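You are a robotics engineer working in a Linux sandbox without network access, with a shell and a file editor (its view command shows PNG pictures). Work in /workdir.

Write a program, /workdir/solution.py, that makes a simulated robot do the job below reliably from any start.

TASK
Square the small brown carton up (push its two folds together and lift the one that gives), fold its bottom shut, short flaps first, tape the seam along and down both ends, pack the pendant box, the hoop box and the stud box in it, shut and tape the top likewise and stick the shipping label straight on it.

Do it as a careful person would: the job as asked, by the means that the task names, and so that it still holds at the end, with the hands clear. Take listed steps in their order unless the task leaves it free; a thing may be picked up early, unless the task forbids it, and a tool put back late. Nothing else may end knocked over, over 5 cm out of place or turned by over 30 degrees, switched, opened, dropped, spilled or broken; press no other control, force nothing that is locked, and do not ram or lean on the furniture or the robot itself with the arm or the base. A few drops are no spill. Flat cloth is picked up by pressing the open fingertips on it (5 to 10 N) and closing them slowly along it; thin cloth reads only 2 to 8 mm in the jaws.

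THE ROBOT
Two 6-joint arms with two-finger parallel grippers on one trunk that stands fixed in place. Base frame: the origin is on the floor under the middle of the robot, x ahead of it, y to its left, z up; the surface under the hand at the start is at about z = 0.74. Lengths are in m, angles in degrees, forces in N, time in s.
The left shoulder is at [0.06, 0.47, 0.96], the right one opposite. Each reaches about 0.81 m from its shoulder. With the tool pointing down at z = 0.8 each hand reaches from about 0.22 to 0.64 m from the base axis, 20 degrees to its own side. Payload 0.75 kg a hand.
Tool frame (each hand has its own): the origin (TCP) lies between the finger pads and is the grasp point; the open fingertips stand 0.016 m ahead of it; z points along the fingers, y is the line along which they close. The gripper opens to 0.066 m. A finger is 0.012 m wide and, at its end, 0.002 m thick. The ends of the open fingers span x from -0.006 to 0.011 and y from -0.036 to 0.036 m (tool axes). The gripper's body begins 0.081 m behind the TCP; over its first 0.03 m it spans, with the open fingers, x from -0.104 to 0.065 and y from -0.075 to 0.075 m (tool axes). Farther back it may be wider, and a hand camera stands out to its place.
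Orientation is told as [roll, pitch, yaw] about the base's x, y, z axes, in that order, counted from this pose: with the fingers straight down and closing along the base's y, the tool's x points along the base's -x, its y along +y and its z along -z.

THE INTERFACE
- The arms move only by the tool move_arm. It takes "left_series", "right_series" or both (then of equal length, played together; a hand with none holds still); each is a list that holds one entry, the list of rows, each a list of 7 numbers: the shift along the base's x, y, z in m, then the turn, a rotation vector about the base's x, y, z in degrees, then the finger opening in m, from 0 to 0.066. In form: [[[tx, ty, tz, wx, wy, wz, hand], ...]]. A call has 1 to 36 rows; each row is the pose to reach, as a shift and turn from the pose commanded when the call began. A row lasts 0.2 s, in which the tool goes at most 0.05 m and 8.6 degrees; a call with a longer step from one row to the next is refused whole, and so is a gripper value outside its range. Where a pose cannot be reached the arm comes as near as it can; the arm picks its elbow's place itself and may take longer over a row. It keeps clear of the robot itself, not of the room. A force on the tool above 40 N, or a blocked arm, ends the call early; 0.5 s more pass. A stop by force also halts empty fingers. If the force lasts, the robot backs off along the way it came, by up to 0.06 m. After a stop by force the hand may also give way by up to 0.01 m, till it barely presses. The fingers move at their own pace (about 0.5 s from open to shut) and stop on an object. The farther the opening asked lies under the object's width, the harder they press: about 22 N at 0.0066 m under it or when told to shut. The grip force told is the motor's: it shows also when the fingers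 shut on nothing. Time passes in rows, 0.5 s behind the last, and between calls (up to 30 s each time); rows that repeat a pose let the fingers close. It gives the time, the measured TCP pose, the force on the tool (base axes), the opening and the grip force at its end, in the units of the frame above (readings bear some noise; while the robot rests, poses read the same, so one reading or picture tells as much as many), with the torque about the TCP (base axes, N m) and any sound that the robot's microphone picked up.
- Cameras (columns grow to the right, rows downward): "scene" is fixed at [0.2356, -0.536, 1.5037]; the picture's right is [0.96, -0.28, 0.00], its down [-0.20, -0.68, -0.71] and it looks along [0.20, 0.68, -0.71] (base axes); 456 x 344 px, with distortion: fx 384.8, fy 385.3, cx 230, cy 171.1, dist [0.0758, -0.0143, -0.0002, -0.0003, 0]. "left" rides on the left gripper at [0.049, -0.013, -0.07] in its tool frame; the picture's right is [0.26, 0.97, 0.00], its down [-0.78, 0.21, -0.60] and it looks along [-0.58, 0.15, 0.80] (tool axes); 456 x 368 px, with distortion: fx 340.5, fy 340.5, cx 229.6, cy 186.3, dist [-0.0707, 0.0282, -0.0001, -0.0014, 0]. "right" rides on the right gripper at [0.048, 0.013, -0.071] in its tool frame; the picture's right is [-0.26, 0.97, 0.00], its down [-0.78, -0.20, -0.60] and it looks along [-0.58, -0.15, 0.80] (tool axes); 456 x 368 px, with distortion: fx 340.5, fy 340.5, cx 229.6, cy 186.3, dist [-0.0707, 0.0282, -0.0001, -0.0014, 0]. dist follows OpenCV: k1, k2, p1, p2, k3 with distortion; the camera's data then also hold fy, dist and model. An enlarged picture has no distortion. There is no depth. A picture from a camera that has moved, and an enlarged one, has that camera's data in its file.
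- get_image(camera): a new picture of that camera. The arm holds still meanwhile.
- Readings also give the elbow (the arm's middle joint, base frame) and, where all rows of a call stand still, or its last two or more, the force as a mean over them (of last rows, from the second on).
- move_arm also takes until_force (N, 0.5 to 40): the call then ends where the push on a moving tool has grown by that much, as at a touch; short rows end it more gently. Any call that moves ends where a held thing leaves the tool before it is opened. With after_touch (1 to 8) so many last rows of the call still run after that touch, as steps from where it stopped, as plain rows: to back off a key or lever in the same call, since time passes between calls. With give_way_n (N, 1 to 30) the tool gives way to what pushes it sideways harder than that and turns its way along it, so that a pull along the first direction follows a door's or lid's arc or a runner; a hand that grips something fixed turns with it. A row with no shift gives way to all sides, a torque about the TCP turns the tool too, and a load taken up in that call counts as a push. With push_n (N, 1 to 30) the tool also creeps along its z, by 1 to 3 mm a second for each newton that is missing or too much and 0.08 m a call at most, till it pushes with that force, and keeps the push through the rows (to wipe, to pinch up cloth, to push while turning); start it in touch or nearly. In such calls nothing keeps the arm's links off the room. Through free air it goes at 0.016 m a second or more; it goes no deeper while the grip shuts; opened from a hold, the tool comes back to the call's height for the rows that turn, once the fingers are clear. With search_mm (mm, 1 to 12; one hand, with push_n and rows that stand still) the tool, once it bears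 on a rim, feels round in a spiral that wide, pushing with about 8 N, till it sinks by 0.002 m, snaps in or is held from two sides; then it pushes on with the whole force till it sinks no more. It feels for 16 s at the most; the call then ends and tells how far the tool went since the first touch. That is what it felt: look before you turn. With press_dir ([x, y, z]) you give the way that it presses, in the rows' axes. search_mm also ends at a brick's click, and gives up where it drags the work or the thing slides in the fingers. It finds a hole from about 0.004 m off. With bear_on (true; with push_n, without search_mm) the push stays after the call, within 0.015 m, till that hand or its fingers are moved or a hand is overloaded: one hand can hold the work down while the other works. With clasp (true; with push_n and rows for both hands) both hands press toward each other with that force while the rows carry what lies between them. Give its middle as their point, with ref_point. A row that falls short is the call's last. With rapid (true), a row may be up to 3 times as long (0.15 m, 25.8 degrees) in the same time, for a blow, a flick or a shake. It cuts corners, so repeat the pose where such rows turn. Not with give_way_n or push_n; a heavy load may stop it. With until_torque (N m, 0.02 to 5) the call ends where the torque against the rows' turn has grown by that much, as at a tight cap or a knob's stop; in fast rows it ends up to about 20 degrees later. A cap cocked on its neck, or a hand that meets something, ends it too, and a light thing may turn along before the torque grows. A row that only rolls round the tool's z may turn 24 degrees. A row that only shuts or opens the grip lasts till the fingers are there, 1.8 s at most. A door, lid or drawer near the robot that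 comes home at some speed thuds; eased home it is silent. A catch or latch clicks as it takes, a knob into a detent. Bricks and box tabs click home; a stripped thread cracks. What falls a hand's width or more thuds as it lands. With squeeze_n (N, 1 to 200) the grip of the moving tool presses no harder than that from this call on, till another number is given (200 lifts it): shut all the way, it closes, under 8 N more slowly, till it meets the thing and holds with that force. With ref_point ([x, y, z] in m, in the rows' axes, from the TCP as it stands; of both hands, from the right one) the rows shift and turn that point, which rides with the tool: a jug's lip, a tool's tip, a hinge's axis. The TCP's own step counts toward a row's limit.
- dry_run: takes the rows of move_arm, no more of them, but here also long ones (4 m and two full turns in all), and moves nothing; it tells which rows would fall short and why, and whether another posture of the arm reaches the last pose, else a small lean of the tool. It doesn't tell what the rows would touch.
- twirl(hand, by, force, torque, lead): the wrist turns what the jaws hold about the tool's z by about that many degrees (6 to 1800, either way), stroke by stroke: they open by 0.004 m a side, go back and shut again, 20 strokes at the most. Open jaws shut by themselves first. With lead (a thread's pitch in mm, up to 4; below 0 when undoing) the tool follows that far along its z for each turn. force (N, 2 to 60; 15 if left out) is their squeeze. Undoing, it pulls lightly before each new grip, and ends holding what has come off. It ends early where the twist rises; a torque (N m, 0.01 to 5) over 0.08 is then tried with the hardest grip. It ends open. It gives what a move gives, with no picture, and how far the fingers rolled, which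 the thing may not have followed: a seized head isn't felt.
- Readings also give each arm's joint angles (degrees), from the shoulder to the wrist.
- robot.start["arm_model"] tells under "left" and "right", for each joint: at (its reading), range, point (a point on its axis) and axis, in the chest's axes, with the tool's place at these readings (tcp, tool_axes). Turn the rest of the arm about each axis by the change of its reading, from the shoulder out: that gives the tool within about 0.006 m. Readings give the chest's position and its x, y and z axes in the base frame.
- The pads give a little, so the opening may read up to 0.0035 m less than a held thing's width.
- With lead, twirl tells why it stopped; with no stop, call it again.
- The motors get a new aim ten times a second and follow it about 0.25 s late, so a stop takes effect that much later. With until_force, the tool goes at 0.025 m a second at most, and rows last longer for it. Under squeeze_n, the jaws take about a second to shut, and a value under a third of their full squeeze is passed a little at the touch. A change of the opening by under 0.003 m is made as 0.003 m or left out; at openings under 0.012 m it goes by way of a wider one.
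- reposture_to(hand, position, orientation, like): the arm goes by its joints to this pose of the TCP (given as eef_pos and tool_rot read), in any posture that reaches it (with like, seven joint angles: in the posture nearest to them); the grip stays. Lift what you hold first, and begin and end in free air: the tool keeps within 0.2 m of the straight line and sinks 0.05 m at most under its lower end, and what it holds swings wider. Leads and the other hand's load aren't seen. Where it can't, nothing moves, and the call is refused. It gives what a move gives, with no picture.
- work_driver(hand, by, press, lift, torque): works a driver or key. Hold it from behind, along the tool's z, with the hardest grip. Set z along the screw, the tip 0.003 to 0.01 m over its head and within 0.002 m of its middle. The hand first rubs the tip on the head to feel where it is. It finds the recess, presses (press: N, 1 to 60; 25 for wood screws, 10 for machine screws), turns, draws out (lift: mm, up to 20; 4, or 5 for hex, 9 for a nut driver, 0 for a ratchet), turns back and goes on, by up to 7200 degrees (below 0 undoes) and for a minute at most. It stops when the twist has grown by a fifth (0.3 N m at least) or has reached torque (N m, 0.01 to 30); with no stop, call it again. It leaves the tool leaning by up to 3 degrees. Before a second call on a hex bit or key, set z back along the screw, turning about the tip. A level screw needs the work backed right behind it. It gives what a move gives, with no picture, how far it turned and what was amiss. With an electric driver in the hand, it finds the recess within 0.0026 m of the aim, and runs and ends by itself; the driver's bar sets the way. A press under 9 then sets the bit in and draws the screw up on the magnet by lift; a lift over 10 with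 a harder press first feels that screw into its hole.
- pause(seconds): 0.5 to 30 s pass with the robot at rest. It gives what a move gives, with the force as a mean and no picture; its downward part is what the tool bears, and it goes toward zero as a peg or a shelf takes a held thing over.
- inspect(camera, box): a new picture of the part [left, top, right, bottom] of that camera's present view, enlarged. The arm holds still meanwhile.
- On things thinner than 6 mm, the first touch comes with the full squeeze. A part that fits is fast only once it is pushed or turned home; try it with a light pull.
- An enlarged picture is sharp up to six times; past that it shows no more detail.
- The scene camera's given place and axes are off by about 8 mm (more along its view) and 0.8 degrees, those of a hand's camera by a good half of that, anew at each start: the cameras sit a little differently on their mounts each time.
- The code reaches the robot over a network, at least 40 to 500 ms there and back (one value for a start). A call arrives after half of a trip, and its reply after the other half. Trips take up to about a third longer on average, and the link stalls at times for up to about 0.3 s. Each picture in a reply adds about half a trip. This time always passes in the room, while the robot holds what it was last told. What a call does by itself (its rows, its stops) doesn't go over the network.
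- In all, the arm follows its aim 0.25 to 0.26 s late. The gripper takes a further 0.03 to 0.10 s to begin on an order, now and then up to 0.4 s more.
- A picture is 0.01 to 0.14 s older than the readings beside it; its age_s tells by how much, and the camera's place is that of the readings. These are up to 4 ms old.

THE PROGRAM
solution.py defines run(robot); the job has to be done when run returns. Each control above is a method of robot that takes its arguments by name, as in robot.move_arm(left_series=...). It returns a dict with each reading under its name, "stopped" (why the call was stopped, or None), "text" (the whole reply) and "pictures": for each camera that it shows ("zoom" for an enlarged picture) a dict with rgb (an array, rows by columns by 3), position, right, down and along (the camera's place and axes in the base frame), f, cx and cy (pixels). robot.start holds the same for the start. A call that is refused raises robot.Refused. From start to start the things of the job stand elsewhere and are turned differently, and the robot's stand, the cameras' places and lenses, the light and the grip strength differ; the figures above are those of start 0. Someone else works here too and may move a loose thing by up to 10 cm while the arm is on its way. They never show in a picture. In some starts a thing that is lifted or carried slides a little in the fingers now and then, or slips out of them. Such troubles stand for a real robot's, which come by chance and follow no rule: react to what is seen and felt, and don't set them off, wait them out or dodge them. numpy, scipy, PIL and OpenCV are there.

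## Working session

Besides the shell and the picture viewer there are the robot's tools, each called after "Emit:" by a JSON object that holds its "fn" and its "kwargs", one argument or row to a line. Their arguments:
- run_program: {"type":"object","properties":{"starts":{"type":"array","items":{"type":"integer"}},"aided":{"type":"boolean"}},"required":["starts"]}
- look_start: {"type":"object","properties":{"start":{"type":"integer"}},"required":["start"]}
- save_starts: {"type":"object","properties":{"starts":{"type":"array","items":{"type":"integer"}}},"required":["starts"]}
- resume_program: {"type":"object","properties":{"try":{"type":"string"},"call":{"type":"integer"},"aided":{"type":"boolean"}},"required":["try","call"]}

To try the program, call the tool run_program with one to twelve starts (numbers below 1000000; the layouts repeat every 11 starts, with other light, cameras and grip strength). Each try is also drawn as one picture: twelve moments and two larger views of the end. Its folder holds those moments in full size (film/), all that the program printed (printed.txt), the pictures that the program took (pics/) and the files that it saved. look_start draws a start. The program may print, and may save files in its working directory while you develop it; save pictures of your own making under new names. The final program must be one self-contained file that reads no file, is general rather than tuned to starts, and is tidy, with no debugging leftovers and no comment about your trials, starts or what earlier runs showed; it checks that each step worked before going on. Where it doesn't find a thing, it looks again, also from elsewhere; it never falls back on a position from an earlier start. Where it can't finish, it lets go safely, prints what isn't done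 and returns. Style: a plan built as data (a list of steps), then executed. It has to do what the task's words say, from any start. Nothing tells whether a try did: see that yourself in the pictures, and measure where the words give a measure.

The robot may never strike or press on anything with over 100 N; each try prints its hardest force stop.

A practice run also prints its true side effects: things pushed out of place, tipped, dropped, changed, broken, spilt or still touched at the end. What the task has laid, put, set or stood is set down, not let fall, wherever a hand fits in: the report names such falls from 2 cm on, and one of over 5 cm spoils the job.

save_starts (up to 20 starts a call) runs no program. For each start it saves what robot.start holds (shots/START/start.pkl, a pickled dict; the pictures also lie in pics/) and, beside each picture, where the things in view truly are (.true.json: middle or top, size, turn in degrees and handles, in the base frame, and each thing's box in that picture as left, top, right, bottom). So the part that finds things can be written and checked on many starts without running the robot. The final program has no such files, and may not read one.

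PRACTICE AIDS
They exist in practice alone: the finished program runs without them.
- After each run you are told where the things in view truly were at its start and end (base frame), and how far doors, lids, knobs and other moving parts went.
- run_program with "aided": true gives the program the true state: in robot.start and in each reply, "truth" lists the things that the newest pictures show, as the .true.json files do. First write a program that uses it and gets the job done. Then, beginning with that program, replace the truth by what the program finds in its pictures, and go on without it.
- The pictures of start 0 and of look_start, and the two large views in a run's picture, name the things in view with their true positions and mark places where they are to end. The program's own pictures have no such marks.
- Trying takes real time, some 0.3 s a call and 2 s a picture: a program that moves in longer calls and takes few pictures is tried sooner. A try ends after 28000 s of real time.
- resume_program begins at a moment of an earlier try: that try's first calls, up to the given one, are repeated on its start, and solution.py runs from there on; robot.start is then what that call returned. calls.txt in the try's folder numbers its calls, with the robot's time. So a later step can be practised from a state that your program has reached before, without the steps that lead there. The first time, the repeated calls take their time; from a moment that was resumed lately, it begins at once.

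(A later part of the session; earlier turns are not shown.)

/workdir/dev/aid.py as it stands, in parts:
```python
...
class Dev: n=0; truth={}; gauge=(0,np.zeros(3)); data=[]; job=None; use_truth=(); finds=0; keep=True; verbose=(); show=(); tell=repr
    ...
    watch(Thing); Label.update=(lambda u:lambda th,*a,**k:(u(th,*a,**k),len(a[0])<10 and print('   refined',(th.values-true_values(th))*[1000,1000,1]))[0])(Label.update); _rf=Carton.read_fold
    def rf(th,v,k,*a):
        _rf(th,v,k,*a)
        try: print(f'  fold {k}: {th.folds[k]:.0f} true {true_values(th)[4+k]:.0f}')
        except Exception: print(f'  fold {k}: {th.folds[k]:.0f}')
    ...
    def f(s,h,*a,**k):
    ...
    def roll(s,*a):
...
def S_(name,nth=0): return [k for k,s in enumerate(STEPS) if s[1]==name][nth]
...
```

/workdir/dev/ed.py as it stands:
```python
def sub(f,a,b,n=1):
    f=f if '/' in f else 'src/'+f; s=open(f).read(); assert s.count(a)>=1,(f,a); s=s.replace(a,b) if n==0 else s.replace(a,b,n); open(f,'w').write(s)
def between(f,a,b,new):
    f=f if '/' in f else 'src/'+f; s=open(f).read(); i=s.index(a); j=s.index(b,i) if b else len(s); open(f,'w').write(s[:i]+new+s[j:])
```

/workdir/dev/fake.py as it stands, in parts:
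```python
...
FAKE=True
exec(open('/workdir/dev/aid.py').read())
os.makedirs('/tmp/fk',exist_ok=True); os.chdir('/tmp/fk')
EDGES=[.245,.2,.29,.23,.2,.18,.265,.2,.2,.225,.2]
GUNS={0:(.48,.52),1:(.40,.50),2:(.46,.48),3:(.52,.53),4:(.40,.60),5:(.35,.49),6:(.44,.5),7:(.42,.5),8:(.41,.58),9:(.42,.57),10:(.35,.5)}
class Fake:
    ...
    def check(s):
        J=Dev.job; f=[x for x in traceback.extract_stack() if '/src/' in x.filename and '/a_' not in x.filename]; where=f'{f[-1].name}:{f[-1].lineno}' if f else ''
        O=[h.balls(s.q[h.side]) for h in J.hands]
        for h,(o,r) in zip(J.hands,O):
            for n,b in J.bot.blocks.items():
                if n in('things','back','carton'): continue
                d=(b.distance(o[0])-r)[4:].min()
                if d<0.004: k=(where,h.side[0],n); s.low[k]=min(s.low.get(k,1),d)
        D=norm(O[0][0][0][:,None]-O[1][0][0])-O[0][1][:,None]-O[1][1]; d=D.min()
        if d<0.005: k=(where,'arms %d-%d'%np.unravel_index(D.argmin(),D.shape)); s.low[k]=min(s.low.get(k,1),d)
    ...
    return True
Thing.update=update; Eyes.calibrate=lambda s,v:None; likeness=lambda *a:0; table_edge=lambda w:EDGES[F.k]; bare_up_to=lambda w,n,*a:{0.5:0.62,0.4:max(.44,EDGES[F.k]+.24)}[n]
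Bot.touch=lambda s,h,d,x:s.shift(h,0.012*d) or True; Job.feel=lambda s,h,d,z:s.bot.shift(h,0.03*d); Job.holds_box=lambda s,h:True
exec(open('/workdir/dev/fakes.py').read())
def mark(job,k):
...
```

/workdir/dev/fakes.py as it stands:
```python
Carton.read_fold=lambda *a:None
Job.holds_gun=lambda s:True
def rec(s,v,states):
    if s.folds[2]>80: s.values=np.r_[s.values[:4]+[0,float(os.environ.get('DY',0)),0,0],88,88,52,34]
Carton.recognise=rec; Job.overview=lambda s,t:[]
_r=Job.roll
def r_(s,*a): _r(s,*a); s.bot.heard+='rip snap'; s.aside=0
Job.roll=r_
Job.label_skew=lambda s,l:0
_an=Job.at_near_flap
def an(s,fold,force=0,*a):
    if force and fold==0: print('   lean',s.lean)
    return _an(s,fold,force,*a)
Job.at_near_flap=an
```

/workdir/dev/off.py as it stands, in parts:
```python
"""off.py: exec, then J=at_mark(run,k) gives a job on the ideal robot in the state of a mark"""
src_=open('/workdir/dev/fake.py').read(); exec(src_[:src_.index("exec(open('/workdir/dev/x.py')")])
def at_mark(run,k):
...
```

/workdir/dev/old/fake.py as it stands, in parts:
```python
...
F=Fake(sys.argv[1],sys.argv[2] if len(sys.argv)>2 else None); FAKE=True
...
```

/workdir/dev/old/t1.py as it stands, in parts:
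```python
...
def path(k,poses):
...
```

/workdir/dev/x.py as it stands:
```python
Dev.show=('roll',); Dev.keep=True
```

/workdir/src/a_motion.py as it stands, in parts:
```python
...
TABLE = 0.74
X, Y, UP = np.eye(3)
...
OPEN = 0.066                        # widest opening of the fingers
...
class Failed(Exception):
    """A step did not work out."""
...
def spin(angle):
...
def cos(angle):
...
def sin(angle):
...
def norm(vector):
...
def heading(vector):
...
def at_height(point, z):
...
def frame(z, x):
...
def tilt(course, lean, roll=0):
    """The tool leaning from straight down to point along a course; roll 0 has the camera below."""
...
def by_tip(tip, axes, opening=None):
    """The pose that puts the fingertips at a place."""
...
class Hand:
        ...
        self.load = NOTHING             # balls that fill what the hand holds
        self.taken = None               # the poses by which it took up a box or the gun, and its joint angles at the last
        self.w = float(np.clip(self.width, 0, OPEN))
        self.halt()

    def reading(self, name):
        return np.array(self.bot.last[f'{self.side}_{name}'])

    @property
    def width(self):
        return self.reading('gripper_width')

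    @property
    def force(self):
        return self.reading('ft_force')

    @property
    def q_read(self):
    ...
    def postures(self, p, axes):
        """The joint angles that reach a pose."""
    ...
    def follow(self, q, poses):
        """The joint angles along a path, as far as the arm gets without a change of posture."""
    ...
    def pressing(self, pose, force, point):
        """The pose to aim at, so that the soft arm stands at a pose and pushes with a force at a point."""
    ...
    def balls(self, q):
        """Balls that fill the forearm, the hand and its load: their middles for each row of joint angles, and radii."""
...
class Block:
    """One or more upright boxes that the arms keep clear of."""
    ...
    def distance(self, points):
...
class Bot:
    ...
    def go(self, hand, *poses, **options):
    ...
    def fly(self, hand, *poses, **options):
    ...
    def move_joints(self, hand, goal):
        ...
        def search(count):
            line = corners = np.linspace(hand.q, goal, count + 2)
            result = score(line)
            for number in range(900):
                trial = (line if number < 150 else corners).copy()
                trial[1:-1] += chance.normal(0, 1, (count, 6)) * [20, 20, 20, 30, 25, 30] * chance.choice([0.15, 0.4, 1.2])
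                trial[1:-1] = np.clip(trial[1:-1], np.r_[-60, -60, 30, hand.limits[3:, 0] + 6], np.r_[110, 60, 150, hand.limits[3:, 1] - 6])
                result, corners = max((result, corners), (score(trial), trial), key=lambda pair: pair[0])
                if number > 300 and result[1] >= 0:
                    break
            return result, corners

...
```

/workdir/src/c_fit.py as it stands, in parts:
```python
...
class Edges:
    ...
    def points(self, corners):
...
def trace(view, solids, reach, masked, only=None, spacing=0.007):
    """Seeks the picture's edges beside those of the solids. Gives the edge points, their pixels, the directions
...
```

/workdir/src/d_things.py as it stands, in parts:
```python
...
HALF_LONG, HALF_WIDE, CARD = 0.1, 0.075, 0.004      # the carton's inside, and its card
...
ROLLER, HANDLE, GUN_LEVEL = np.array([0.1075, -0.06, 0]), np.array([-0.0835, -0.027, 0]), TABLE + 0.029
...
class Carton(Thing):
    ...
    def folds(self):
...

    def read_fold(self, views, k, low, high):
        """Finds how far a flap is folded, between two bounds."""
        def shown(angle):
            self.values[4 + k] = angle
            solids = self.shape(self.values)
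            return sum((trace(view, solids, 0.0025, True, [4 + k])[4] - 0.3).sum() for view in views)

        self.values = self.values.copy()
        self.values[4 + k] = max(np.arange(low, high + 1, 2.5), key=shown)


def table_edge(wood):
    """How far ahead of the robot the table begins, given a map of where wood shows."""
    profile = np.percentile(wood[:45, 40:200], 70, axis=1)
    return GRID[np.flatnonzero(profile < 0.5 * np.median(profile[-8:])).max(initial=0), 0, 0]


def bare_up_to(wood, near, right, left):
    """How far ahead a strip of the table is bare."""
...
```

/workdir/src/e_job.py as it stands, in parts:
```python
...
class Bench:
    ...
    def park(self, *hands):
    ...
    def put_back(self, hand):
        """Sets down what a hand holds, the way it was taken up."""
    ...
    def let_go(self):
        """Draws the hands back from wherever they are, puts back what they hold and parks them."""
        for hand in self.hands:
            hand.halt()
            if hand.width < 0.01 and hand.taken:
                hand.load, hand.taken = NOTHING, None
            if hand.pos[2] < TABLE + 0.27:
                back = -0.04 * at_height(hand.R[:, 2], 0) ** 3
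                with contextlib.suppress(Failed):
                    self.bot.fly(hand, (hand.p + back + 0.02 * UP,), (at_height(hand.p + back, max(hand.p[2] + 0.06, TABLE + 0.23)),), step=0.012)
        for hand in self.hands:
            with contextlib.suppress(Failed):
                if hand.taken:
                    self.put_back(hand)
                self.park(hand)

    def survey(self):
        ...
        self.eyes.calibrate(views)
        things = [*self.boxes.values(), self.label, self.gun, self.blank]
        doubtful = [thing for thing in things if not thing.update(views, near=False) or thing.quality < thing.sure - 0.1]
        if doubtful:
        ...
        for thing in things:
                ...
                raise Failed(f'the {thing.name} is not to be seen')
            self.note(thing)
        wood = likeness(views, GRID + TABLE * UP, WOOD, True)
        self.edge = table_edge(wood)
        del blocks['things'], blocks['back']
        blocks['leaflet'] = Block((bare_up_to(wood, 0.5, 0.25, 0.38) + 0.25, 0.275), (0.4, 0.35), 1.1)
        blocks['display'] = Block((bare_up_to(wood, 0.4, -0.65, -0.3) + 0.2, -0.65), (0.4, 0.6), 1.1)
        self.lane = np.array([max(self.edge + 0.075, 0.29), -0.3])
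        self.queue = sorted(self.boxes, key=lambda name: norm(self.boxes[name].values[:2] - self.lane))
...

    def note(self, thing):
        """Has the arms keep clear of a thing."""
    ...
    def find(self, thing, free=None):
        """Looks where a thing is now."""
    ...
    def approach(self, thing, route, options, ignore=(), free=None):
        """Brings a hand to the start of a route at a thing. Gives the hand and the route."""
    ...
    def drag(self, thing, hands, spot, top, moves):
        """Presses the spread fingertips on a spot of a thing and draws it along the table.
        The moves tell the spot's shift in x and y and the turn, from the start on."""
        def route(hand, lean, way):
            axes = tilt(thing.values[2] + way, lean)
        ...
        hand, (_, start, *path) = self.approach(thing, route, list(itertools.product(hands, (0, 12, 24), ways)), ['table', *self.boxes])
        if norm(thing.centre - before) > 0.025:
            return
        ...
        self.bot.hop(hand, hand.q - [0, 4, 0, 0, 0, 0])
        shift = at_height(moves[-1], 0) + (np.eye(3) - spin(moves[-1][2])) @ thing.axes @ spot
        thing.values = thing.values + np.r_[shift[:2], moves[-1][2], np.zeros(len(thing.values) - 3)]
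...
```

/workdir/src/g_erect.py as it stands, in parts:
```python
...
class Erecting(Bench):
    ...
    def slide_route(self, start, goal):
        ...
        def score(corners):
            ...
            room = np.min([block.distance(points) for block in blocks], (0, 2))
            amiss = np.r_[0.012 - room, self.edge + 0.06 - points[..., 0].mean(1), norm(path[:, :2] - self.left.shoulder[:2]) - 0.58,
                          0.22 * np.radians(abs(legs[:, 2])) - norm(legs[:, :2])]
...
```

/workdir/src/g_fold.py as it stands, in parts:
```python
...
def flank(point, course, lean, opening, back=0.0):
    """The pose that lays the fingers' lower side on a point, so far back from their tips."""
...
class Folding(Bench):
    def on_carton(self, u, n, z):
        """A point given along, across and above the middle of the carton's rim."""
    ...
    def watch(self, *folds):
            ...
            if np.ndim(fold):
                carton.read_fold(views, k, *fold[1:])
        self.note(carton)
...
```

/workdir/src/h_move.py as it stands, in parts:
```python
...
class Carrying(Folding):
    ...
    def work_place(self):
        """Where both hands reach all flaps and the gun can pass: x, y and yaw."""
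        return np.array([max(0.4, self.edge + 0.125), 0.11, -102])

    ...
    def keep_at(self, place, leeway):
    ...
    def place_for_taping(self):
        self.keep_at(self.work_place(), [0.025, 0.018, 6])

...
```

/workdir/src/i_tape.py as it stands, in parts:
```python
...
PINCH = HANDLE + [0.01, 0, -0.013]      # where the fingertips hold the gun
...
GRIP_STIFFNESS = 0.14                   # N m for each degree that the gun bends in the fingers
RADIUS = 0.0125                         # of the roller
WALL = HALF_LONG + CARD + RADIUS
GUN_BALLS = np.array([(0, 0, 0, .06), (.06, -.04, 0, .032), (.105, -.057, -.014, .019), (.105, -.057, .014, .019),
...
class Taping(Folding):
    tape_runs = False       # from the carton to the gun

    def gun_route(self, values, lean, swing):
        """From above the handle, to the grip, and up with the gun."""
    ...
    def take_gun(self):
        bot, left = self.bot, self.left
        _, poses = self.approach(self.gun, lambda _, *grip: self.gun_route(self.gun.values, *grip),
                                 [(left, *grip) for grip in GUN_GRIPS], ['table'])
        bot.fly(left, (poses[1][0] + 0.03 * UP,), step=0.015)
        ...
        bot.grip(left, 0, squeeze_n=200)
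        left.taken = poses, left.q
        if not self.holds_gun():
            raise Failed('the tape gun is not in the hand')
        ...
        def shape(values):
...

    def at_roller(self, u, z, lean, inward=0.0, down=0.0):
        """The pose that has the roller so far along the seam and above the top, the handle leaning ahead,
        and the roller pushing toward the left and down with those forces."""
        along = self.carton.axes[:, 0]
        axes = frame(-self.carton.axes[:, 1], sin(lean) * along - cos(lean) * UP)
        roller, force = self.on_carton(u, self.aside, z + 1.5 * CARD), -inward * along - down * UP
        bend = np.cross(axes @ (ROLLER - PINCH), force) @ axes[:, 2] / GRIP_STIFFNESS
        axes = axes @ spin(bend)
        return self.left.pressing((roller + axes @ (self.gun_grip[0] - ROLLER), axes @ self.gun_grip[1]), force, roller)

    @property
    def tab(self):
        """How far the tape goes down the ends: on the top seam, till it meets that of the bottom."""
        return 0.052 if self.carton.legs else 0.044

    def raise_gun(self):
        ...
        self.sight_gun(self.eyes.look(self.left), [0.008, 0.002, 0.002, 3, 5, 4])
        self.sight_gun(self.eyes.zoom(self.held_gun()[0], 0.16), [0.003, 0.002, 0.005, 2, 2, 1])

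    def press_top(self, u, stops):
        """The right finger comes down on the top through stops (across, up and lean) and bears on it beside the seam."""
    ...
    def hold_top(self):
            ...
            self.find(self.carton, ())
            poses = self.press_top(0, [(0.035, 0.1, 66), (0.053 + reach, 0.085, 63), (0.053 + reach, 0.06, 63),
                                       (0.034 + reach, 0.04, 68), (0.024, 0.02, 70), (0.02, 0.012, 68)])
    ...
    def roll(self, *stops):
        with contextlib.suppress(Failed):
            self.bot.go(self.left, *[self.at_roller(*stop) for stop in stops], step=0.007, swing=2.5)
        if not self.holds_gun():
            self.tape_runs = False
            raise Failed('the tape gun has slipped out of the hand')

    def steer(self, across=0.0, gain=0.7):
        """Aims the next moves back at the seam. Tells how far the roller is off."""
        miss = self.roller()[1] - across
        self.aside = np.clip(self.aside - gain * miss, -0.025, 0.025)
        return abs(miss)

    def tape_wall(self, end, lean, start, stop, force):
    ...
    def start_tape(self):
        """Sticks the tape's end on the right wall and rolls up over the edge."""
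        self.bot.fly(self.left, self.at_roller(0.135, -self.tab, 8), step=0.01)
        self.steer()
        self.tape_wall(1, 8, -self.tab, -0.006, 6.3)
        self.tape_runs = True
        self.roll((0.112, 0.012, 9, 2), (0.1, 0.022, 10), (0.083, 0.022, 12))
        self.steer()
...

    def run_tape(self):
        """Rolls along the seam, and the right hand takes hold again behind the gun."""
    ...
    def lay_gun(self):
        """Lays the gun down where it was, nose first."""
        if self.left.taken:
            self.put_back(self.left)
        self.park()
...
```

```bash
cd /workdir && cat > /tmp/e.py <<'EOF'
exec(open('dev/ed.py').read())
between('d_things.py','    def read_fold(','def table_edge','''    def read_fold(self, views, k, low, high, trust=0):
        """Finds how far a flap is folded, between two bounds. With trust, only plain edges overrule what is expected."""
        def shown(angle):
            self.values[4 + k] = angle
            solids = self.shape(self.values)
            return sum((trace(view, solids, 0.0025, True, [4 + k])[4] - 0.3).sum() for view in views) + trust * (abs(angle - expected) < 8)

        self.values, expected = self.values.copy(), self.folds[k]
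        self.values[4 + k] = max(np.arange(low, high + 1, 2.5), key=shown)


''')
sub('g_fold.py','carton.read_fold(views, k, *fold[1:])','carton.read_fold(views, k, *fold[1:], 12)')
sub('dev/aid.py',"def rf(th,v,k,*a):","def rf(th,v,k,*a):")
# slide
sub('g_erect.py',"self.edge + 0.06 - points[..., 0].mean(1), norm","self.edge + 0.06 - points[..., 0].mean(1), 0.275 - path[:, 0],\n                          norm")
sub('g_erect.py',"- 0.58,\n                          0.22","- 0.58, 0.22")
between('e_job.py',"        def route(hand, lean, way):","        if norm(thing.centre - before)",'''        def route(hand, count, lean, way):
            axes = tilt(thing.values[2] + way, lean)
            tip = at_height(thing.centre + thing.axes @ spot, top + 0.003)
            return [by_tip(tip + 0.09 * UP + 0.03 * axes[:, 0], axes, OPEN), by_tip(tip, axes),
                    *[by_tip(tip + at_height(move, 0), spin(move[2]) @ axes) for move in moves[:count]]]

        options = itertools.product(hands, range(len(moves), 0, -1), (0, 12, 24), (0, 180) if thing is self.blank else (90, -90))
        before = thing.centre
        hand, (_, start, *path) = self.approach(thing, route, list(options), ['table', *self.boxes])
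''')
between('e_job.py',"        shift = at_height(moves[-1], 0)","        self.note(thing)\n\n" if False else None,'''        move = moves[len(path) - 1]
        shift = at_height(move, 0) + (np.eye(3) - spin(move[2])) @ thing.axes @ spot
        thing.values = thing.values + np.r_[shift[:2], move[2], np.zeros(len(thing.values) - 3)]
        self.note(thing)
''')
sub('e_job.py','''The moves tell the spot's shift in x and y and the turn, from the start on."""''','''The moves tell the spot's shift in x and y and the turn, from the start on; it makes as many as the arm can."""''')
sub('e_job.py','''        blocks['display'] = Block((bare_up_to(wood, 0.4, -0.65, -0.3) + 0.2, -0.65), (0.4, 0.6), 1.1)
''','''        front = bare_up_to(wood, 0.4, -0.65, -0.3)
        blocks['display'] = Block([(front + 0.2, -0.65), (front + 0.27, -0.65)], (0.4, 0.6), np.array([TABLE + 0.05, 1.1]))
''')
sub('a_motion.py',"np.r_[-60, -60, 30, hand.limits[3:, 0] + 6]","np.r_[-60, -42, 30, hand.limits[3:, 0] + 6]")
# taping
sub('h_move.py',"max(0.4, self.edge + 0.125), 0.11, -102]","max(0.4, self.edge + 0.125), 0.122, -102]")
sub('h_move.py',"self.keep_at(self.work_place(), [0.025, 0.018, 6])","self.keep_at(self.work_place(), [0.02, 0.014, 6])")
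sub('i_tape.py','''        bot, left = self.bot, self.left
        _, poses = self.approach(self.gun''','''        bot, left = self.bot, self.left
        self.park(self.right)
        _, poses = self.approach(self.gun''')
between('i_tape.py','    def at_roller(','    @property\n    def tab','''    def at_roller(self, u, z, lean, inward=0.0, down=0.0):
        """The pose that has the roller so far along the seam and above the top, the handle leaning ahead (more, where the arm
        would else be stretched), and the roller pushing toward the left and down with those forces."""
        along = self.carton.axes[:, 0]
        roller, force = self.on_carton(u, self.aside, z + 1.5 * CARD), -inward * along - down * UP
        for more in range(0, 21, 2):
            axes = frame(-self.carton.axes[:, 1], sin(lean + more) * along - cos(lean + more) * UP)
            axes = axes @ spin(np.cross(axes @ (ROLLER - PINCH), force) @ axes[:, 2] / GRIP_STIFFNESS)
            pose = self.left.pressing((roller + axes @ (self.gun_grip[0] - ROLLER), axes @ self.gun_grip[1]), force, roller)
            if any(q[2] > 36 for q in self.left.postures(*pose)):
                break
        return pose

''')
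sub('i_tape.py','''[0.003, 0.002, 0.005, 2, 2, 1])
''','''[0.003, 0.002, 0.005, 2, 2, 1])
        self.bot.fly(self.left, self.at_roller(0.15, 0.04, 10), step=0.015)
''')
sub('i_tape.py',"[(0.035, 0.1, 66), (0.053 + reach, 0.085, 63), (0.053 + reach, 0.06, 63),","[(0.03, 0.09, 66), (0.053 + reach, 0.074, 63), (0.053 + reach, 0.06, 63),")
sub('i_tape.py',"self.bot.fly(self.left, self.at_roller(0.135, -self.tab, 8), step=0.01)","self.bot.fly(self.left, self.at_roller(0.15, 0, 10), self.at_roller(0.135, -self.tab, 8), step=0.01)")
between('i_tape.py',"        self.roll((0.112, 0.012, 9, 2)","    def run_tape",'''        self.roll((0.112, 0.012, 9, 2), (0.1, 0.022, 10))
        for u, z in ((0.088, 0.022), (0.083, 0.02)):
            self.steer(DRIFT, 0.8)
            self.roll((u, z, 12))
        self.roll((0.083, RADIUS, 12, 0, 10))
        self.roll((0.075, RADIUS, 14, 0, 10))

''')
sub('i_tape.py',"WALL = HALF_LONG","DRIFT = 0.008                           # it moves so far toward the robot as the soft arm presses it on\nWALL = HALF_LONG")
sub('i_tape.py','''            self.steer()
            self.roll((u, RADIUS, lean, 0, 10))''','''            self.steer(gain=0.5)
            self.roll((u, RADIUS, lean, 0, 10))''')
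sub('i_tape.py',"def steer(self, across=0.0, gain=0.7):","def steer(self, across=0.002, gain=0.7):")
sub('i_tape.py','''        """Aims the next moves back at the seam. Tells how far the roller is off."""
        miss = self.roller()[1] - across
        self.aside = np.clip(self.aside - gain * miss, -0.025, 0.025)
        return abs(miss)
''','''        """Aims the next moves back at the seam."""
        self.aside = np.clip(self.aside - gain * (self.roller()[1] - across), -0.025, 0.025)
''')
sub('i_tape.py','''        with contextlib.suppress(Failed):
            self.bot.go(self.left, *[self.at_roller(*stop) for stop in stops], step=0.007, swing=2.5)
''','''        try:
            self.bot.go(self.left, *[self.at_roller(*stop) for stop in stops], step=0.007, swing=2.5)
        except Failed as trouble:
            print(f'roll: {trouble}')
''')
sub('dev/fake.py',"EDGES=[.245,.2,.29,.23,.2,.18,.265,.2,.2,.225,.2]","EDGES=[.245,.2,.29,.23,.2,.18,.265,.2,.2,.225,.165]")
sub('dev/fake.py',"{0.5:0.62,","{0.5:0.59 if F.k==10 else .62,")
sub('dev/fakes.py',"if force and fold==0: print","if force and fold==0 and 'lean' in Dev.show: print")
sub('dev/fake.py',"D=norm(O[0][0][0][:,None]-O[1][0][0])-O[0][1][:,None]-O[1][1]; d=D.min()","D=norm(O[0][0][0][:,None]-O[1][0][0])-O[0][1][:,None]-O[1][1]; D[-6:]-=.025; D[:,-6:]-=.025; d=D.min()")
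EOF
python3 /tmp/e.py && echo "Dev.show=('why',)" > dev/x.py && (python3 dev/fake.py 10 > /tmp/a.txt 2>&1 & python3 dev/fake.py 2 > /tmp/b.txt 2>&1; wait; cat /tmp/a.txt /tmp/b.txt | cut -c1-250)
```

```text
-- 10 edge 0.165 tip [0.52  0.001] leaflet 0.59 display 0.44
   fold_near_flap {'fold_near_flap:119 arms 4-0': 5}
   start_tape {'roll:137 arms 17-7': -3, 'roll:137 arms 15-7': -11, 'roll:137 arms 17-5': -2}
   run_tape {'let_top_go:132 arms 15-7': 1, 'let_top_go:132 arms 14-7': 4}
   turn_over {'go:40 l tape gun': 0, 'both:35 l tape gun': 3}
   place_for_packing {'both:35 l tape gun': 1}
   fold_near_flap {'fold_near_flap:119 arms 9-0': 4, 'fold_near_flap:119 arms 4-0': 3}
   start_tape {'roll:137 arms 17-7': -3, 'roll:137 arms 15-7': -1, 'roll:137 arms 17-5': -3}
   run_tape {'let_top_go:132 arms 17-5': -1, 'let_top_go:132 r stand': -3}
   end_tape {'let_top_go:132 r stand': -9}
   place_for_label {'both:35 l tape gun': 2, 'both:35 l table': 2}
END t 0
   calls 630 rows 1780 pics 114 45s
-- 2 edge 0.290 tip [ 0.578 -0.075] leaflet 0.62 display 0.53
   stand_up {'both:35 l tape gun': 3}
   fold_near_flap {'fold_near_flap:119 arms 9-0': 4, 'fold_near_flap:119 arms 4-0': 5}
   start_tape {'roll:137 arms 17-7': -2, 'roll:137 arms 15-7': -11, 'roll:137 arms 17-5': -1}
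   run_tape {'let_top_go:132 arms 15-7': 1, 'let_top_go:132 arms 14-7': 4}
   turn_over {'go:40 l tape gun': 3, 'both:35 l tape gun': -10}
   place_for_folding {'both:35 l tape gun': 2}
   fold_near_flap {'fold_near_flap:119 r stand': 0, 'fold_near_flap:119 arms 9-0': 5, 'fold_near_flap:119 arms 4-0': -1}
   start_tape {'roll:137 arms 17-7': -3, 'roll:137 arms 15-7': -2, 'roll:137 arms 17-5': -3}
   run_tape {'let_top_go:132 arms 17-5': 0}
   end_tape {'let_top_go:132 r stand': 0}
END t 0
   calls 613 rows 1757 pics 111 52s
```

```bash
cd /workdir && cat > dev/x.py <<'EOF'
Dev.show=('why',)
_st=Job.start_tape
def st(s):
    _st(s); L,R=s.left,s.right; q=R.q; R.q=R.follow(q,[flank(s.on_carton(0,.018,.006),heading(R.R[:,2]),66,0)])[0]; om,orr=R.balls(R.q); out=[]
    for a in ((.083,RADIUS,12),(.075,RADIUS,14)):
        m,r=L.balls(L.follow(L.q,[s.at_roller(*a)])[0]); D=norm(m[0][:,None]-om[0])-r[:,None]-orr; out.append((round(1000*D.min()),*map(int,np.unravel_index(D.argmin(),D.shape))))
    print('  swing %.0f'%(heading(R.R[:,2])-s.carton.values[2]-90),'q2 %.0f'%R.q[2],out); R.q=q
Job.start_tape=st
_ck=Fake.check
def ck(s):
    _ck(s); J=Dev.job
    if 'tape gun' in J.bot.blocks and any(f.name=='both' for f in traceback.extract_stack()):
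        m,r=J.left.balls(s.q['left']); d=J.bot.blocks['tape gun'].distance(m[0])-r
        if d.min()<-.005: print('   gun',d.argmin(),round(1000*d.min()),m[0][d.argmin()],J.gun.values)
Fake.check=ck
UNTIL=S_('turn_over')
EOF
(python3 dev/fake.py 10 > /tmp/a.txt 2>&1 & python3 dev/fake.py 2 > /tmp/b.txt 2>&1; wait; cat /tmp/a.txt /tmp/b.txt | grep "swing\|   gun " | cut -c1-250 | head); grep -h "tape g" runs/108_start57/log.txt | cut -c1-80
```

```text
  swing 24 q2 48 [(-1, 15, 7), (0, 15, 7)]
  swing 24 q2 45 [(-1, 15, 7), (0, 15, 7)]
   gun 10 -10 [0.474 0.42  0.807] [ 0.491  0.496 10.   ]
  f34 tape g s q0.70 [0.532 0.521] [12] err [-1, -3, 1] 0s
  f36 tape g s q0.74 [0.54  0.519] [18] err [0, -3, 1] 0s
  f40 tape g sl q0.57 [0.562 0.466] [18] err [1, -2, -1] 5s
  f60 tape g s q0.36 NOT FOUND [0.562 0.466] [18] err [21, -5, 3] 3s
  f61 tape g sl q0.61 [0.54  0.471] [16] err [0, 1, 0] 1s
  f62 tape g s q0.34 NOT FOUND [0.54  0.471] [16] err [0, 1, 0] 3s
  f66 tape g sl q0.55 [0.542 0.47 ] [15] err [-1, 0, 1] 5s
```

```bash
cd /workdir && cat > /tmp/e.py <<'EOF'
exec(open('dev/ed.py').read())
sub('i_tape.py',"self.press_top(0, [","self.press_top(-0.01, [")
sub('i_tape.py',"        left.taken = poses, left.q\n","        self.gun_home = self.gun_home or (self.gun.values, poses, left.q)\n        left.taken = self.gun_home[1:]\n")
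sub('i_tape.py',"    tape_runs = False       # from the carton to the gun\n","    tape_runs = False       # from the carton to the gun\n    gun_home = None         # where the gun lay at first, and how it was taken up there\n")
between('i_tape.py','''        if self.left.taken:
            self.put_back''',None,'''        if not self.left.taken:
            self.take_gun()
        self.put_back(self.left)
        self.park()
        self.find(self.gun)
        if np.any(abs(self.gun.values - self.gun_home[0]) > [0.03, 0.03, 20]):
            raise Failed('the tape gun does not lie where it was')
''')
EOF
python3 /tmp/e.py && echo "Dev.show=('roll','why')" > dev/x.py && python3 dev/fake.py 3 | cut -c1-200 | grep -v "arms\|stand"
```

```text
-- 3 edge 0.230 tip [ 0.565 -0.042] leaflet 0.62 display 0.47
END t 0
   calls 632 rows 1777 pics 110 40s
```

Emit:
{"fn": "run_program", "kwargs": {
  "starts": [66,69,71,72,75,76],
  "aided": true
}}

```text
start 66: the program ran to its end; ended at 1393 s after 991 calls; force stops 1, the hardest at 40 N; side effects: none; picture: runs/109_start66/film.png
truly, at the start (base frame, m): pendant box middle [0.341, -0.163, 0.757], turned 95.0 degrees; small brown carton inside top [0.482, 0.287, 0.818], turned -123.0 degrees; hoop box middle [0.337, -0.034, 0.757], turned -151.0 degrees; stud box middle [0.439, -0.15, 0.757], turned 72.0 degrees; shipping label middle [0.536, -0.062, 0.815], turned -85.0 degrees; small brown carton back bottom flap middle [0.364, 0.185, 0.751], turned to 0.0 degrees (shut 90.0, open 0.0); small brown carton right bottom flap middle [0.354, 0.162, 0.744], turned to -0.0 degrees (shut 90.0, open 0.0); small brown carton back wall middle [0.434, 0.14, 0.751], turned to 178.0 degrees (shut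 90.0, open 0.0); small brown carton front bottom flap middle [0.445, 0.311, 0.742], turned to 0.0 degrees (shut 90.0, open 0.0); small brown carton left bottom flap middle [0.462, 0.33, 0.748], turned to 0.0 degrees (shut 90.0, open 0.0); small brown carton right wall middle [0.421, 0.119, 0.744], turned to 2.0 degrees (shut 90.0, open 0.0); label feeder middle [0.574, -0.058, 0.777], turned -85.0 degrees; small brown carton left wall middle [0.529, 0.287, 0.748], turned to 2.0 degrees (shut 90.0, open 0.0); small brown carton back top flap middle [0.505, 0.095, 0.751], turned to 0.0 degrees (shut 90.0, open 0.0); small brown carton right top flap middle [0.488, 0.076, 0.744], turned to -0.0 degrees (shut 90.0, open 0.0); black fan pendant middle [0.555, -0.315, 0.77], turned -90.0 degrees
truly, at the end (base frame, m): small brown carton middle [0.455, 0.091, 0.787], turned -102.0 degrees; shipping label middle [0.342, 0.119, 0.835], turned -14.0 degrees; red tape gun middle [0.455, 0.509, 0.769], turned 17.0 degrees; small brown carton left wall middle [0.401, 0.207, 0.787], turned to 89.6 degrees (shut 90.0, open 0.0); small brown carton back top flap middle [0.342, 0.115, 0.833], turned to 90.1 degrees (shut 90.0, open 0.0); small brown carton back wall middle [0.304, 0.124, 0.787], turned to 90.4 degrees (shut 90.0, open 0.0); small brown carton front top flap middle [0.417, 0.099, 0.833], turned to 90.1 degrees (shut 90.0, open 0.0)
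truly, parts that move: small brown carton back bottom flap turns from 90 (shut) to 0 (open) degrees: 0 at the start, -0.8 to 90.3 on the way, 90 at the end; small brown carton right bottom flap turns from 90 (shut) to 0 (open) degrees: -0 at the start, -0 to 97.6 on the way, 89.7 at the end; small brown carton back wall turns from 90 (shut) to 0 (open) degrees: 178 at the start, 45 to 178 on the way, 90.4 at the end; small brown carton front bottom flap turns from 90 (shut) to 0 (open) degrees: 0 at the start, -0.2 to 90.3 on the way, 89.9 at the end; small brown carton left bottom flap turns from 90 (shut) to 0 (open) degrees: 0 at the start, 0 to 97.9 on the way, 89.7 at the end; small brown carton right wall turns from 90 (shut) to 0 (open) degrees: 2 at the start, 2 to 135 on the way, 89.6 at the end; small brown carton left wall turns from 90 (shut) to 0 (open) degrees: 2 at the start, 2 to 135 on the way, 89.6 at the end; small brown carton back top flap turns from 90 (shut) to 0 (open) degrees: 0 at the start, -1 to 90.3 on the way, 90.1 at the end
<string>:34: UserWarning: Optimal rotation is not uniquely or poorly defined for the given sets of vectors.
RETRY 395 ('raise_gun',) Failed('stopped (left hand): the arm was blocked; the commanded pose is now the measured one') i:100 a:374 a:413 a:430
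END t 1393

start 69: the program ran to its end; ended at 1327 s after 971 calls; force stops 0; side effects: none; picture: runs/109_start69/film.png
truly, at the start (base frame, m): pendant box middle [0.304, -0.074, 0.757], turned 21.0 degrees; small brown carton inside top [0.486, 0.291, 0.819], turned -127.0 degrees; hoop box middle [0.433, -0.074, 0.757], turned -76.0 degrees; stud box middle [0.525, -0.069, 0.757], turned 97.0 degrees; shipping label middle [0.609, -0.041, 0.815], turned -96.0 degrees; small brown carton back bottom flap middle [0.36, 0.198, 0.751], turned to 0.0 degrees (shut 90.0, open 0.0); small brown carton front bottom flap middle [0.45, 0.317, 0.742], turned to -0.0 degrees (shut 90.0, open 0.0); small brown carton left bottom flap middle [0.468, 0.335, 0.748], turned to 0.0 degrees (shut 90.0, open 0.0); small brown carton back wall middle [0.427, 0.147, 0.751], turned to 178.0 degrees (shut 90.0, open 0.0); small brown carton left wall middle [0.532, 0.287, 0.748], turned to 2.0 degrees (shut 90.0, open 0.0); small brown carton right wall middle [0.412, 0.127, 0.744], turned to 2.0 degrees (shut 90.0, open 0.0); small brown carton back top flap middle [0.494, 0.097, 0.751], turned to 0.0 degrees (shut 90.0, open 0.0); small brown carton left top flap middle [0.596, 0.239, 0.748], turned to 0.0 degrees (shut 90.0, open 0.0); red tape gun middle [0.454, 0.504, 0.769], turned 10.0 degrees; small brown carton front top flap middle [0.584, 0.217, 0.742], turned to -0.0 degrees (shut 90.0, open 0.0); small brown carton right top flap middle [0.476, 0.079, 0.744], turned to -0.0 degrees (shut 90.0, open 0.0)
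truly, at the end (base frame, m): small brown carton middle [0.466, 0.116, 0.787], turned -91.0 degrees; shipping label middle [0.35, 0.117, 0.835], turned 1.0 degrees; red tape gun middle [0.464, 0.506, 0.769], turned 16.0 degrees; small brown carton left wall middle [0.39, 0.218, 0.787], turned to 89.5 degrees (shut 90.0, open 0.0); small brown carton left top flap middle [0.39, 0.18, 0.829], turned to 89.8 degrees (shut 90.0, open 0.0); small brown carton back top flap middle [0.35, 0.117, 0.833], turned to 90.1 degrees (shut 90.0, open 0.0); small brown carton back wall middle [0.312, 0.117, 0.787], turned to 90.5 degrees (shut 90.0, open 0.0); small brown carton front top flap middle [0.428, 0.117, 0.833], turned to 90.1 degrees (shut 90.0, open 0.0)
truly, parts that move: small brown carton back bottom flap turns from 90 (shut) to 0 (open) degrees: 0 at the start, -0.3 to 90.3 on the way, 90 at the end; small brown carton front bottom flap turns from 90 (shut) to 0 (open) degrees: -0 at the start, -0 to 90.3 on the way, 90 at the end; small brown carton left bottom flap turns from 90 (shut) to 0 (open) degrees: 0 at the start, 0 to 94.1 on the way, 89.7 at the end; small brown carton back wall turns from 90 (shut) to 0 (open) degrees: 178 at the start, 45 to 178 on the way, 90.5 at the end; small brown carton left wall turns from 90 (shut) to 0 (open) degrees: 2 at the start, 2 to 135 on the way, 89.5 at the end; small brown carton right wall turns from 90 (shut) to 0 (open) degrees: 2 at the start, 2 to 135 on the way, 89.5 at the end; small brown carton back top flap turns from 90 (shut) to 0 (open) degrees: 0 at the start, -0.6 to 90.3 on the way, 90.1 at the end; small brown carton left top flap turns from 90 (shut) to 0 (open) degrees: 0 at the start, 0 to 93.8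 on the way, 89.8 at the end
END t 1327

start 71: the program ran to its end; ended at 1896 s after 1088 calls; force stops 2, the hardest at 43 N; side effects: none; picture: runs/109_start71/film.png
truly, at the start (base frame, m): pendant box middle [0.284, -0.09, 0.757], turned -120.0 degrees; small brown carton inside top [0.28, 0.275, 0.818], turned -90.0 degrees; hoop box middle [0.411, -0.108, 0.757], turned -145.0 degrees; stud box middle [0.503, 0.13, 0.757], turned 129.0 degrees; shipping label middle [0.513, -0.05, 0.815], turned -90.0 degrees; small brown carton left top flap middle [0.4, 0.3, 0.748], turned to 0.0 degrees (shut 90.0, open 0.0); small brown carton front top flap middle [0.404, 0.275, 0.742], turned to 0.0 degrees (shut 90.0, open 0.0); small brown carton left wall middle [0.32, 0.3, 0.748], turned to 2.0 degrees (shut 90.0, open 0.0); small brown carton left bottom flap middle [0.24, 0.3, 0.748], turned to 0.0 degrees (shut 90.0, open 0.0); small brown carton back top flap middle [0.404, 0.125, 0.751], turned to 0.0 degrees (shut 90.0, open 0.0); small brown carton front bottom flap middle [0.236, 0.275, 0.742], turned to 0.0 degrees (shut 90.0, open 0.0); small brown carton back wall middle [0.32, 0.125, 0.751], turned to 178.0 degrees (shut 90.0, open 0.0); small brown carton right top flap middle [0.4, 0.1, 0.744], turned to -0.0 degrees (shut 90.0, open 0.0); small brown carton back bottom flap middle [0.236, 0.125, 0.751], turned to 0.0 degrees (shut 90.0, open 0.0); red tape gun middle [0.354, 0.504, 0.769], turned 10.0 degrees; leaflet middle [0.689, 0.28, 0.873], turned -90.0 degrees
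truly, at the end (base frame, m): small brown carton middle [0.476, 0.105, 0.787], turned -102.0 degrees; shipping label middle [0.364, 0.128, 0.835], turned -9.0 degrees; red tape gun middle [0.353, 0.505, 0.769], turned 16.0 degrees; small brown carton left wall middle [0.423, 0.22, 0.787], turned to 89.5 degrees (shut 90.0, open 0.0); small brown carton left top flap middle [0.415, 0.182, 0.829], turned to 89.8 degrees (shut 90.0, open 0.0); hook bar middle [0.447, -0.52, 0.748], turned -90.0 degrees; small brown carton back top flap middle [0.363, 0.128, 0.833], turned to 90.1 degrees (shut 90.0, open 0.0); small brown carton back wall middle [0.326, 0.136, 0.787], turned to 90.5 degrees (shut 90.0, open 0.0); small brown carton front top flap middle [0.439, 0.113, 0.833], turned to 90.1 degrees (shut 90.0, open 0.0)
truly, parts that move: small brown carton left top flap turns from 90 (shut) to 0 (open) degrees: 0 at the start, 0 to 95.3 on the way, 89.8 at the end; small brown carton front top flap turns from 90 (shut) to 0 (open) degrees: 0 at the start, -1.3 to 90.3 on the way, 90.1 at the end; small brown carton left wall turns from 90 (shut) to 0 (open) degrees: 2 at the start, 2 to 135 on the way, 89.5 at the end; small brown carton left bottom flap turns from 90 (shut) to 0 (open) degrees: 0 at the start, 0 to 97 on the way, 89.7 at the end; small brown carton back top flap turns from 90 (shut) to 0 (open) degrees: 0 at the start, -0.3 to 90.3 on the way, 90.1 at the end; small brown carton front bottom flap turns from 90 (shut) to 0 (open) degrees: 0 at the start, 0 to 90.3 on the way, 90 at the end; small brown carton back wall turns from 90 (shut) to 0 (open) degrees: 178 at the start, 45 to 178 on the way, 90.5 at the end; small brown carton right top flap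 turns from 90 (shut) to 0 (open) degrees: -0 at the start, -0 to 95.4 on the way, 89.8 at the end
<string>:34: UserWarning: Optimal rotation is not uniquely or poorly defined for the given sets of vectors.
RETRY 789 ('hold_top',) Failed('stopped in row 17 (right hand): the force on the tool passed its limit at 43 N (the readings are from after the stop); the i:124 i:116 a:319 a:298
RETRY 853 ('hold_top',) Failed('stopped in row 18 (right hand): the force on the tool passed its limit at 40 N (the readings are from after the stop); the i:124 i:116 a:319 a:298
END t 1896

start 72: the program ran to its end; ended at 1300 s after 941 calls; force stops 0; side effects: none; picture: runs/109_start72/film.png
truly, at the start (base frame, m): pendant box middle [0.326, -0.148, 0.757], turned -89.0 degrees; small brown carton inside top [0.464, 0.245, 0.818], turned -84.0 degrees; hoop box middle [0.521, -0.03, 0.757], turned 5.0 degrees; stud box middle [0.41, -0.189, 0.757], turned -104.0 degrees; shipping label middle [0.622, -0.084, 0.815], turned -106.0 degrees; black fan pendant middle [0.555, -0.315, 0.77], turned -90.0 degrees; small brown carton right bottom flap middle [0.441, 0.067, 0.744], turned to -0.0 degrees (shut 90.0, open 0.0); gold fan pendant middle [0.591, -0.315, 0.77], turned -90.0 degrees; small brown carton back bottom flap middle [0.434, 0.091, 0.751], turned to 0.0 degrees (shut 90.0, open 0.0); label feeder middle [0.659, -0.095, 0.777], turned -106.0 degrees; small brown carton front bottom flap middle [0.42, 0.241, 0.742], turned to 0.0 degrees (shut 90.0, open 0.0); copper fan pendant middle [0.627, -0.315, 0.77], turned -90.0 degrees; small brown carton left bottom flap middle [0.421, 0.266, 0.748], turned to 0.0 degrees (shut 90.0, open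 0.0); small brown carton back wall middle [0.518, 0.099, 0.751], turned to 178.0 degrees (shut 90.0, open 0.0); black fan pendant middle [0.663, -0.315, 0.77], turned -90.0 degrees; small brown carton left wall middle [0.501, 0.274, 0.748], turned to 2.0 degrees (shut 90.0, open 0.0)
truly, at the end (base frame, m): small brown carton middle [0.476, 0.112, 0.787], turned -103.0 degrees; shipping label middle [0.363, 0.14, 0.835], turned -10.0 degrees; red tape gun middle [0.461, 0.509, 0.769], turned 16.0 degrees; small brown carton left wall middle [0.424, 0.226, 0.787], turned to 87.4 degrees (shut 90.0, open 0.0); small brown carton left top flap middle [0.417, 0.188, 0.829], turned to 89.9 degrees (shut 90.0, open 0.0); small brown carton back top flap middle [0.362, 0.132, 0.833], turned to 90.2 degrees (shut 90.0, open 0.0); small brown carton back wall middle [0.325, 0.141, 0.787], turned to 92.6 degrees (shut 90.0, open 0.0); small brown carton front top flap middle [0.439, 0.121, 0.833], turned to 90.2 degrees (shut 90.0, open 0.0)
truly, parts that move: small brown carton right bottom flap turns from 90 (shut) to 0 (open) degrees: -0 at the start, -0 to 97.2 on the way, 89.7 at the end; small brown carton back bottom flap turns from 90 (shut) to 0 (open) degrees: 0 at the start, -0.5 to 90.3 on the way, 90 at the end; small brown carton front bottom flap turns from 90 (shut) to 0 (open) degrees: 0 at the start, -0.4 to 90.3 on the way, 90 at the end; small brown carton left bottom flap turns from 90 (shut) to 0 (open) degrees: 0 at the start, 0 to 96.7 on the way, 89.7 at the end; small brown carton back wall turns from 90 (shut) to 0 (open) degrees: 178 at the start, 45 to 178 on the way, 92.6 at the end; small brown carton left wall turns from 90 (shut) to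 0 (open) degrees: 2 at the start, 2 to 135 on the way, 87.4 at the end; small brown carton left top flap turns from 90 (shut) to 0 (open) degrees: 0 at the start, -1.4 to 95.8 on the way, 89.9 at the end; small brown carton front top flap turns from 90 (shut) to 0 (open) degrees: 0 at the start, -1.1 to 90.3 on the way, 90.2 at the end
RETRY 651 ('fold_near_flap',) Failed('the near long flap is stuck') g:122
END t 1300

start 75: the program ran to its end; ended at 1085 s after 802 calls; force stops 0; side effects: none; picture: runs/109_start75/film.png
truly, at the start (base frame, m): pendant box middle [0.392, 0.043, 0.757], turned -158.0 degrees; small brown carton inside top [0.349, 0.346, 0.819], turned -92.0 degrees; hoop box middle [0.362, -0.093, 0.757], turned 152.0 degrees; stud box middle [0.539, -0.011, 0.757], turned 48.0 degrees; shipping label middle [0.658, 0.084, 0.815], turned -90.0 degrees; small brown carton left wall middle [0.389, 0.37, 0.748], turned to 2.0 degrees (shut 90.0, open 0.0); small brown carton left bottom flap middle [0.31, 0.372, 0.748], turned to 0.0 degrees (shut 90.0, open 0.0); small brown carton front bottom flap middle [0.305, 0.347, 0.742], turned to -0.0 degrees (shut 90.0, open 0.0); small brown carton left top flap middle [0.469, 0.368, 0.748], turned to 0.0 degrees (shut 90.0, open 0.0); small brown carton front top flap middle [0.473, 0.342, 0.742], turned to -0.0 degrees (shut 90.0, open 0.0); small brown carton back wall middle [0.385, 0.195, 0.751], turned to 178.0 degrees (shut 90.0, open 0.0); small brown carton back bottom flap middle [0.301, 0.197, 0.751], turned to 0.0 degrees (shut 90.0, open 0.0); small brown carton back top flap middle [0.469, 0.193, 0.751], turned to 0.0 degrees (shut 90.0, open 0.0);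 small brown carton right wall middle [0.384, 0.169, 0.744], turned to 2.0 degrees (shut 90.0, open 0.0); small brown carton right bottom flap middle [0.304, 0.172, 0.744], turned to -0.0 degrees (shut 90.0, open 0.0); red tape gun middle [0.454, 0.604, 0.769], turned 10.0 degrees
truly, at the end (base frame, m): small brown carton middle [0.453, -0.021, 0.787], turned -92.0 degrees; small brown carton inside top [0.376, -0.019, 0.748], turned -92.0 degrees; hoop box middle [0.402, 0.05, 0.764], turned 1.0 degrees; shipping label middle [0.658, 0.084, 0.815], turned -90.0 degrees; red tape gun middle [0.481, 0.584, 0.769], turned 3.0 degrees; small brown carton left top flap middle [0.379, 0.079, 0.867], turned to -0.0 degrees (shut 90.0, open 0.0)
truly, parts that move: small brown carton left wall turns from 90 (shut) to 0 (open) degrees: 2 at the start, 2 to 135 on the way, 87.5 at the end; small brown carton left bottom flap turns from 90 (shut) to 0 (open) degrees: 0 at the start, 0 to 95.5 on the way, 89.7 at the end; small brown carton front bottom flap turns from 90 (shut) to 0 (open) degrees: -0 at the start, -0 to 90.3 on the way, 90 at the end; small brown carton left top flap turns from 90 (shut) to 0 (open) degrees: 0 at the start, 0 to 0 on the way, -0 at the end; small brown carton front top flap turns from 90 (shut) to 0 (open) degrees: -0 at the start, -1.4 to 3.6 on the way, 0.4 at the end; small brown carton back wall turns from 90 (shut) to 0 (open) degrees: 178 at the start, 45 to 178 on the way, 92.5 at the end; small brown carton back bottom flap turns from 90 (shut) to 0 (open) degrees: 0 at the start, 0 to 90.3 on the way, 90 at the end; small brown carton back top flap turns from 90 (shut) to 0 (open) degrees: 0 at the start, -0.7 to 3.5 on the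 way, 1.2 at the end
<string>:34: UserWarning: Optimal rotation is not uniquely or poorly defined for the given sets of vectors.
RETRY 241 ('overbend',) Failed('the carton has sprung back') g:125
RETRY 439 ('take_gun',) Failed('stopped in row 8 (left hand): the held thing left the tool; the commanded pose is now the measured one') i:40 a:319 a:298
RETRY 533 ('start_tape',) Failed('the tape does not stick to the wall') i:171 i:165
RETRY 781 ('pack', 'stud box', 0) Failed('the stud box is not in the hand') j:46
RETRY 793 ('pack', 'stud box', 0) Failed('no hand gets at the stud box') j:41 e:200 e:179 e:196
STOP 801 ('pack', 'stud box', 0) Failed('no hand gets at the stud box') j:41 e:200 e:179 e:196

start 76: the program ran to its end; ended at 1655 s after 1149 calls; force stops 0; side effects: none; picture: runs/109_start76/film.png
truly, at the start (base frame, m): pendant box middle [0.347, 0.066, 0.757], turned 19.0 degrees; small brown carton inside top [0.286, 0.181, 0.819], turned 8.0 degrees; hoop box middle [0.242, -0.11, 0.757], turned -96.0 degrees; stud box middle [0.395, -0.042, 0.757], turned -25.0 degrees; shipping label middle [0.57, -0.018, 0.815], turned -106.0 degrees; small brown carton back wall middle [0.428, 0.241, 0.751], turned to 178.0 degrees (shut 90.0, open 0.0); small brown carton left wall middle [0.255, 0.216, 0.748], turned to 2.0 degrees (shut 90.0, open 0.0); small brown carton back top flap middle [0.416, 0.324, 0.751], turned to 0.0 degrees (shut 90.0, open 0.0); small brown carton back bottom flap middle [0.44, 0.159, 0.751], turned to 0.0 degrees (shut 90.0, open 0.0); small brown carton front top flap middle [0.268, 0.303, 0.742], turned to -0.0 degrees (shut 90.0, open 0.0); small brown carton left top flap middle [0.244, 0.295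, 0.748], turned to 0.0 degrees (shut 90.0, open 0.0); small brown carton front bottom flap middle [0.292, 0.137, 0.742], turned to -0.0 degrees (shut 90.0, open 0.0); small brown carton left bottom flap middle [0.266, 0.137, 0.748], turned to 0.0 degrees (shut 90.0, open 0.0); red tape gun middle [0.354, 0.504, 0.769], turned 10.0 degrees; leaflet middle [0.687, 0.31, 0.873], turned -95.0 degrees; label feeder middle [0.607, -0.029, 0.777], turned -106.0 degrees
truly, at the end (base frame, m): small brown carton middle [0.449, -0.15, 0.787], turned -91.0 degrees; shipping label middle [0.336, -0.15, 0.835], turned 179.0 degrees; red tape gun middle [0.365, 0.507, 0.769], turned 16.0 degrees; hook bar middle [0.447, -0.52, 0.748], turned -90.0 degrees
truly, parts that move: small brown carton back wall turns from 90 (shut) to 0 (open) degrees: 178 at the start, 45 to 178 on the way, 90.6 at the end; small brown carton left wall turns from 90 (shut) to 0 (open) degrees: 2 at the start, 2 to 135 on the way, 89.4 at the end; small brown carton back top flap turns from 90 (shut) to 0 (open) degrees: 0 at the start, -1.9 to 90.3 on the way, 90.1 at the end; small brown carton back bottom flap turns from 90 (shut) to 0 (open) degrees: 0 at the start, -0.1 to 90.3 on the way, 90 at the end; small brown carton front top flap turns from 90 (shut) to 0 (open) degrees: -0 at the start, -1.1 to 90.3 on the way, 90.1 at the end; small brown carton left top flap turns from 90 (shut) to 0 (open) degrees: 0 at the start, 0 to 95.5 on the way, 89.8 at the end; small brown carton front bottom flap turns from 90 (shut) to 0 (open) degrees: -0 at the start, -0.1 to 90.3 on the way, 90 at the end; small brown carton left bottom flap turns from 90 (shut) to 0 (open) degrees: 0 at the start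, 0 to 97.2 on the way, 89.7 at the end
<string>:34: UserWarning: Optimal rotation is not uniquely or poorly defined for the given sets of vectors.
RETRY 380 ('slide_blank',) Failed('the flat carton does not slide into place') g:45
END t 1655
```

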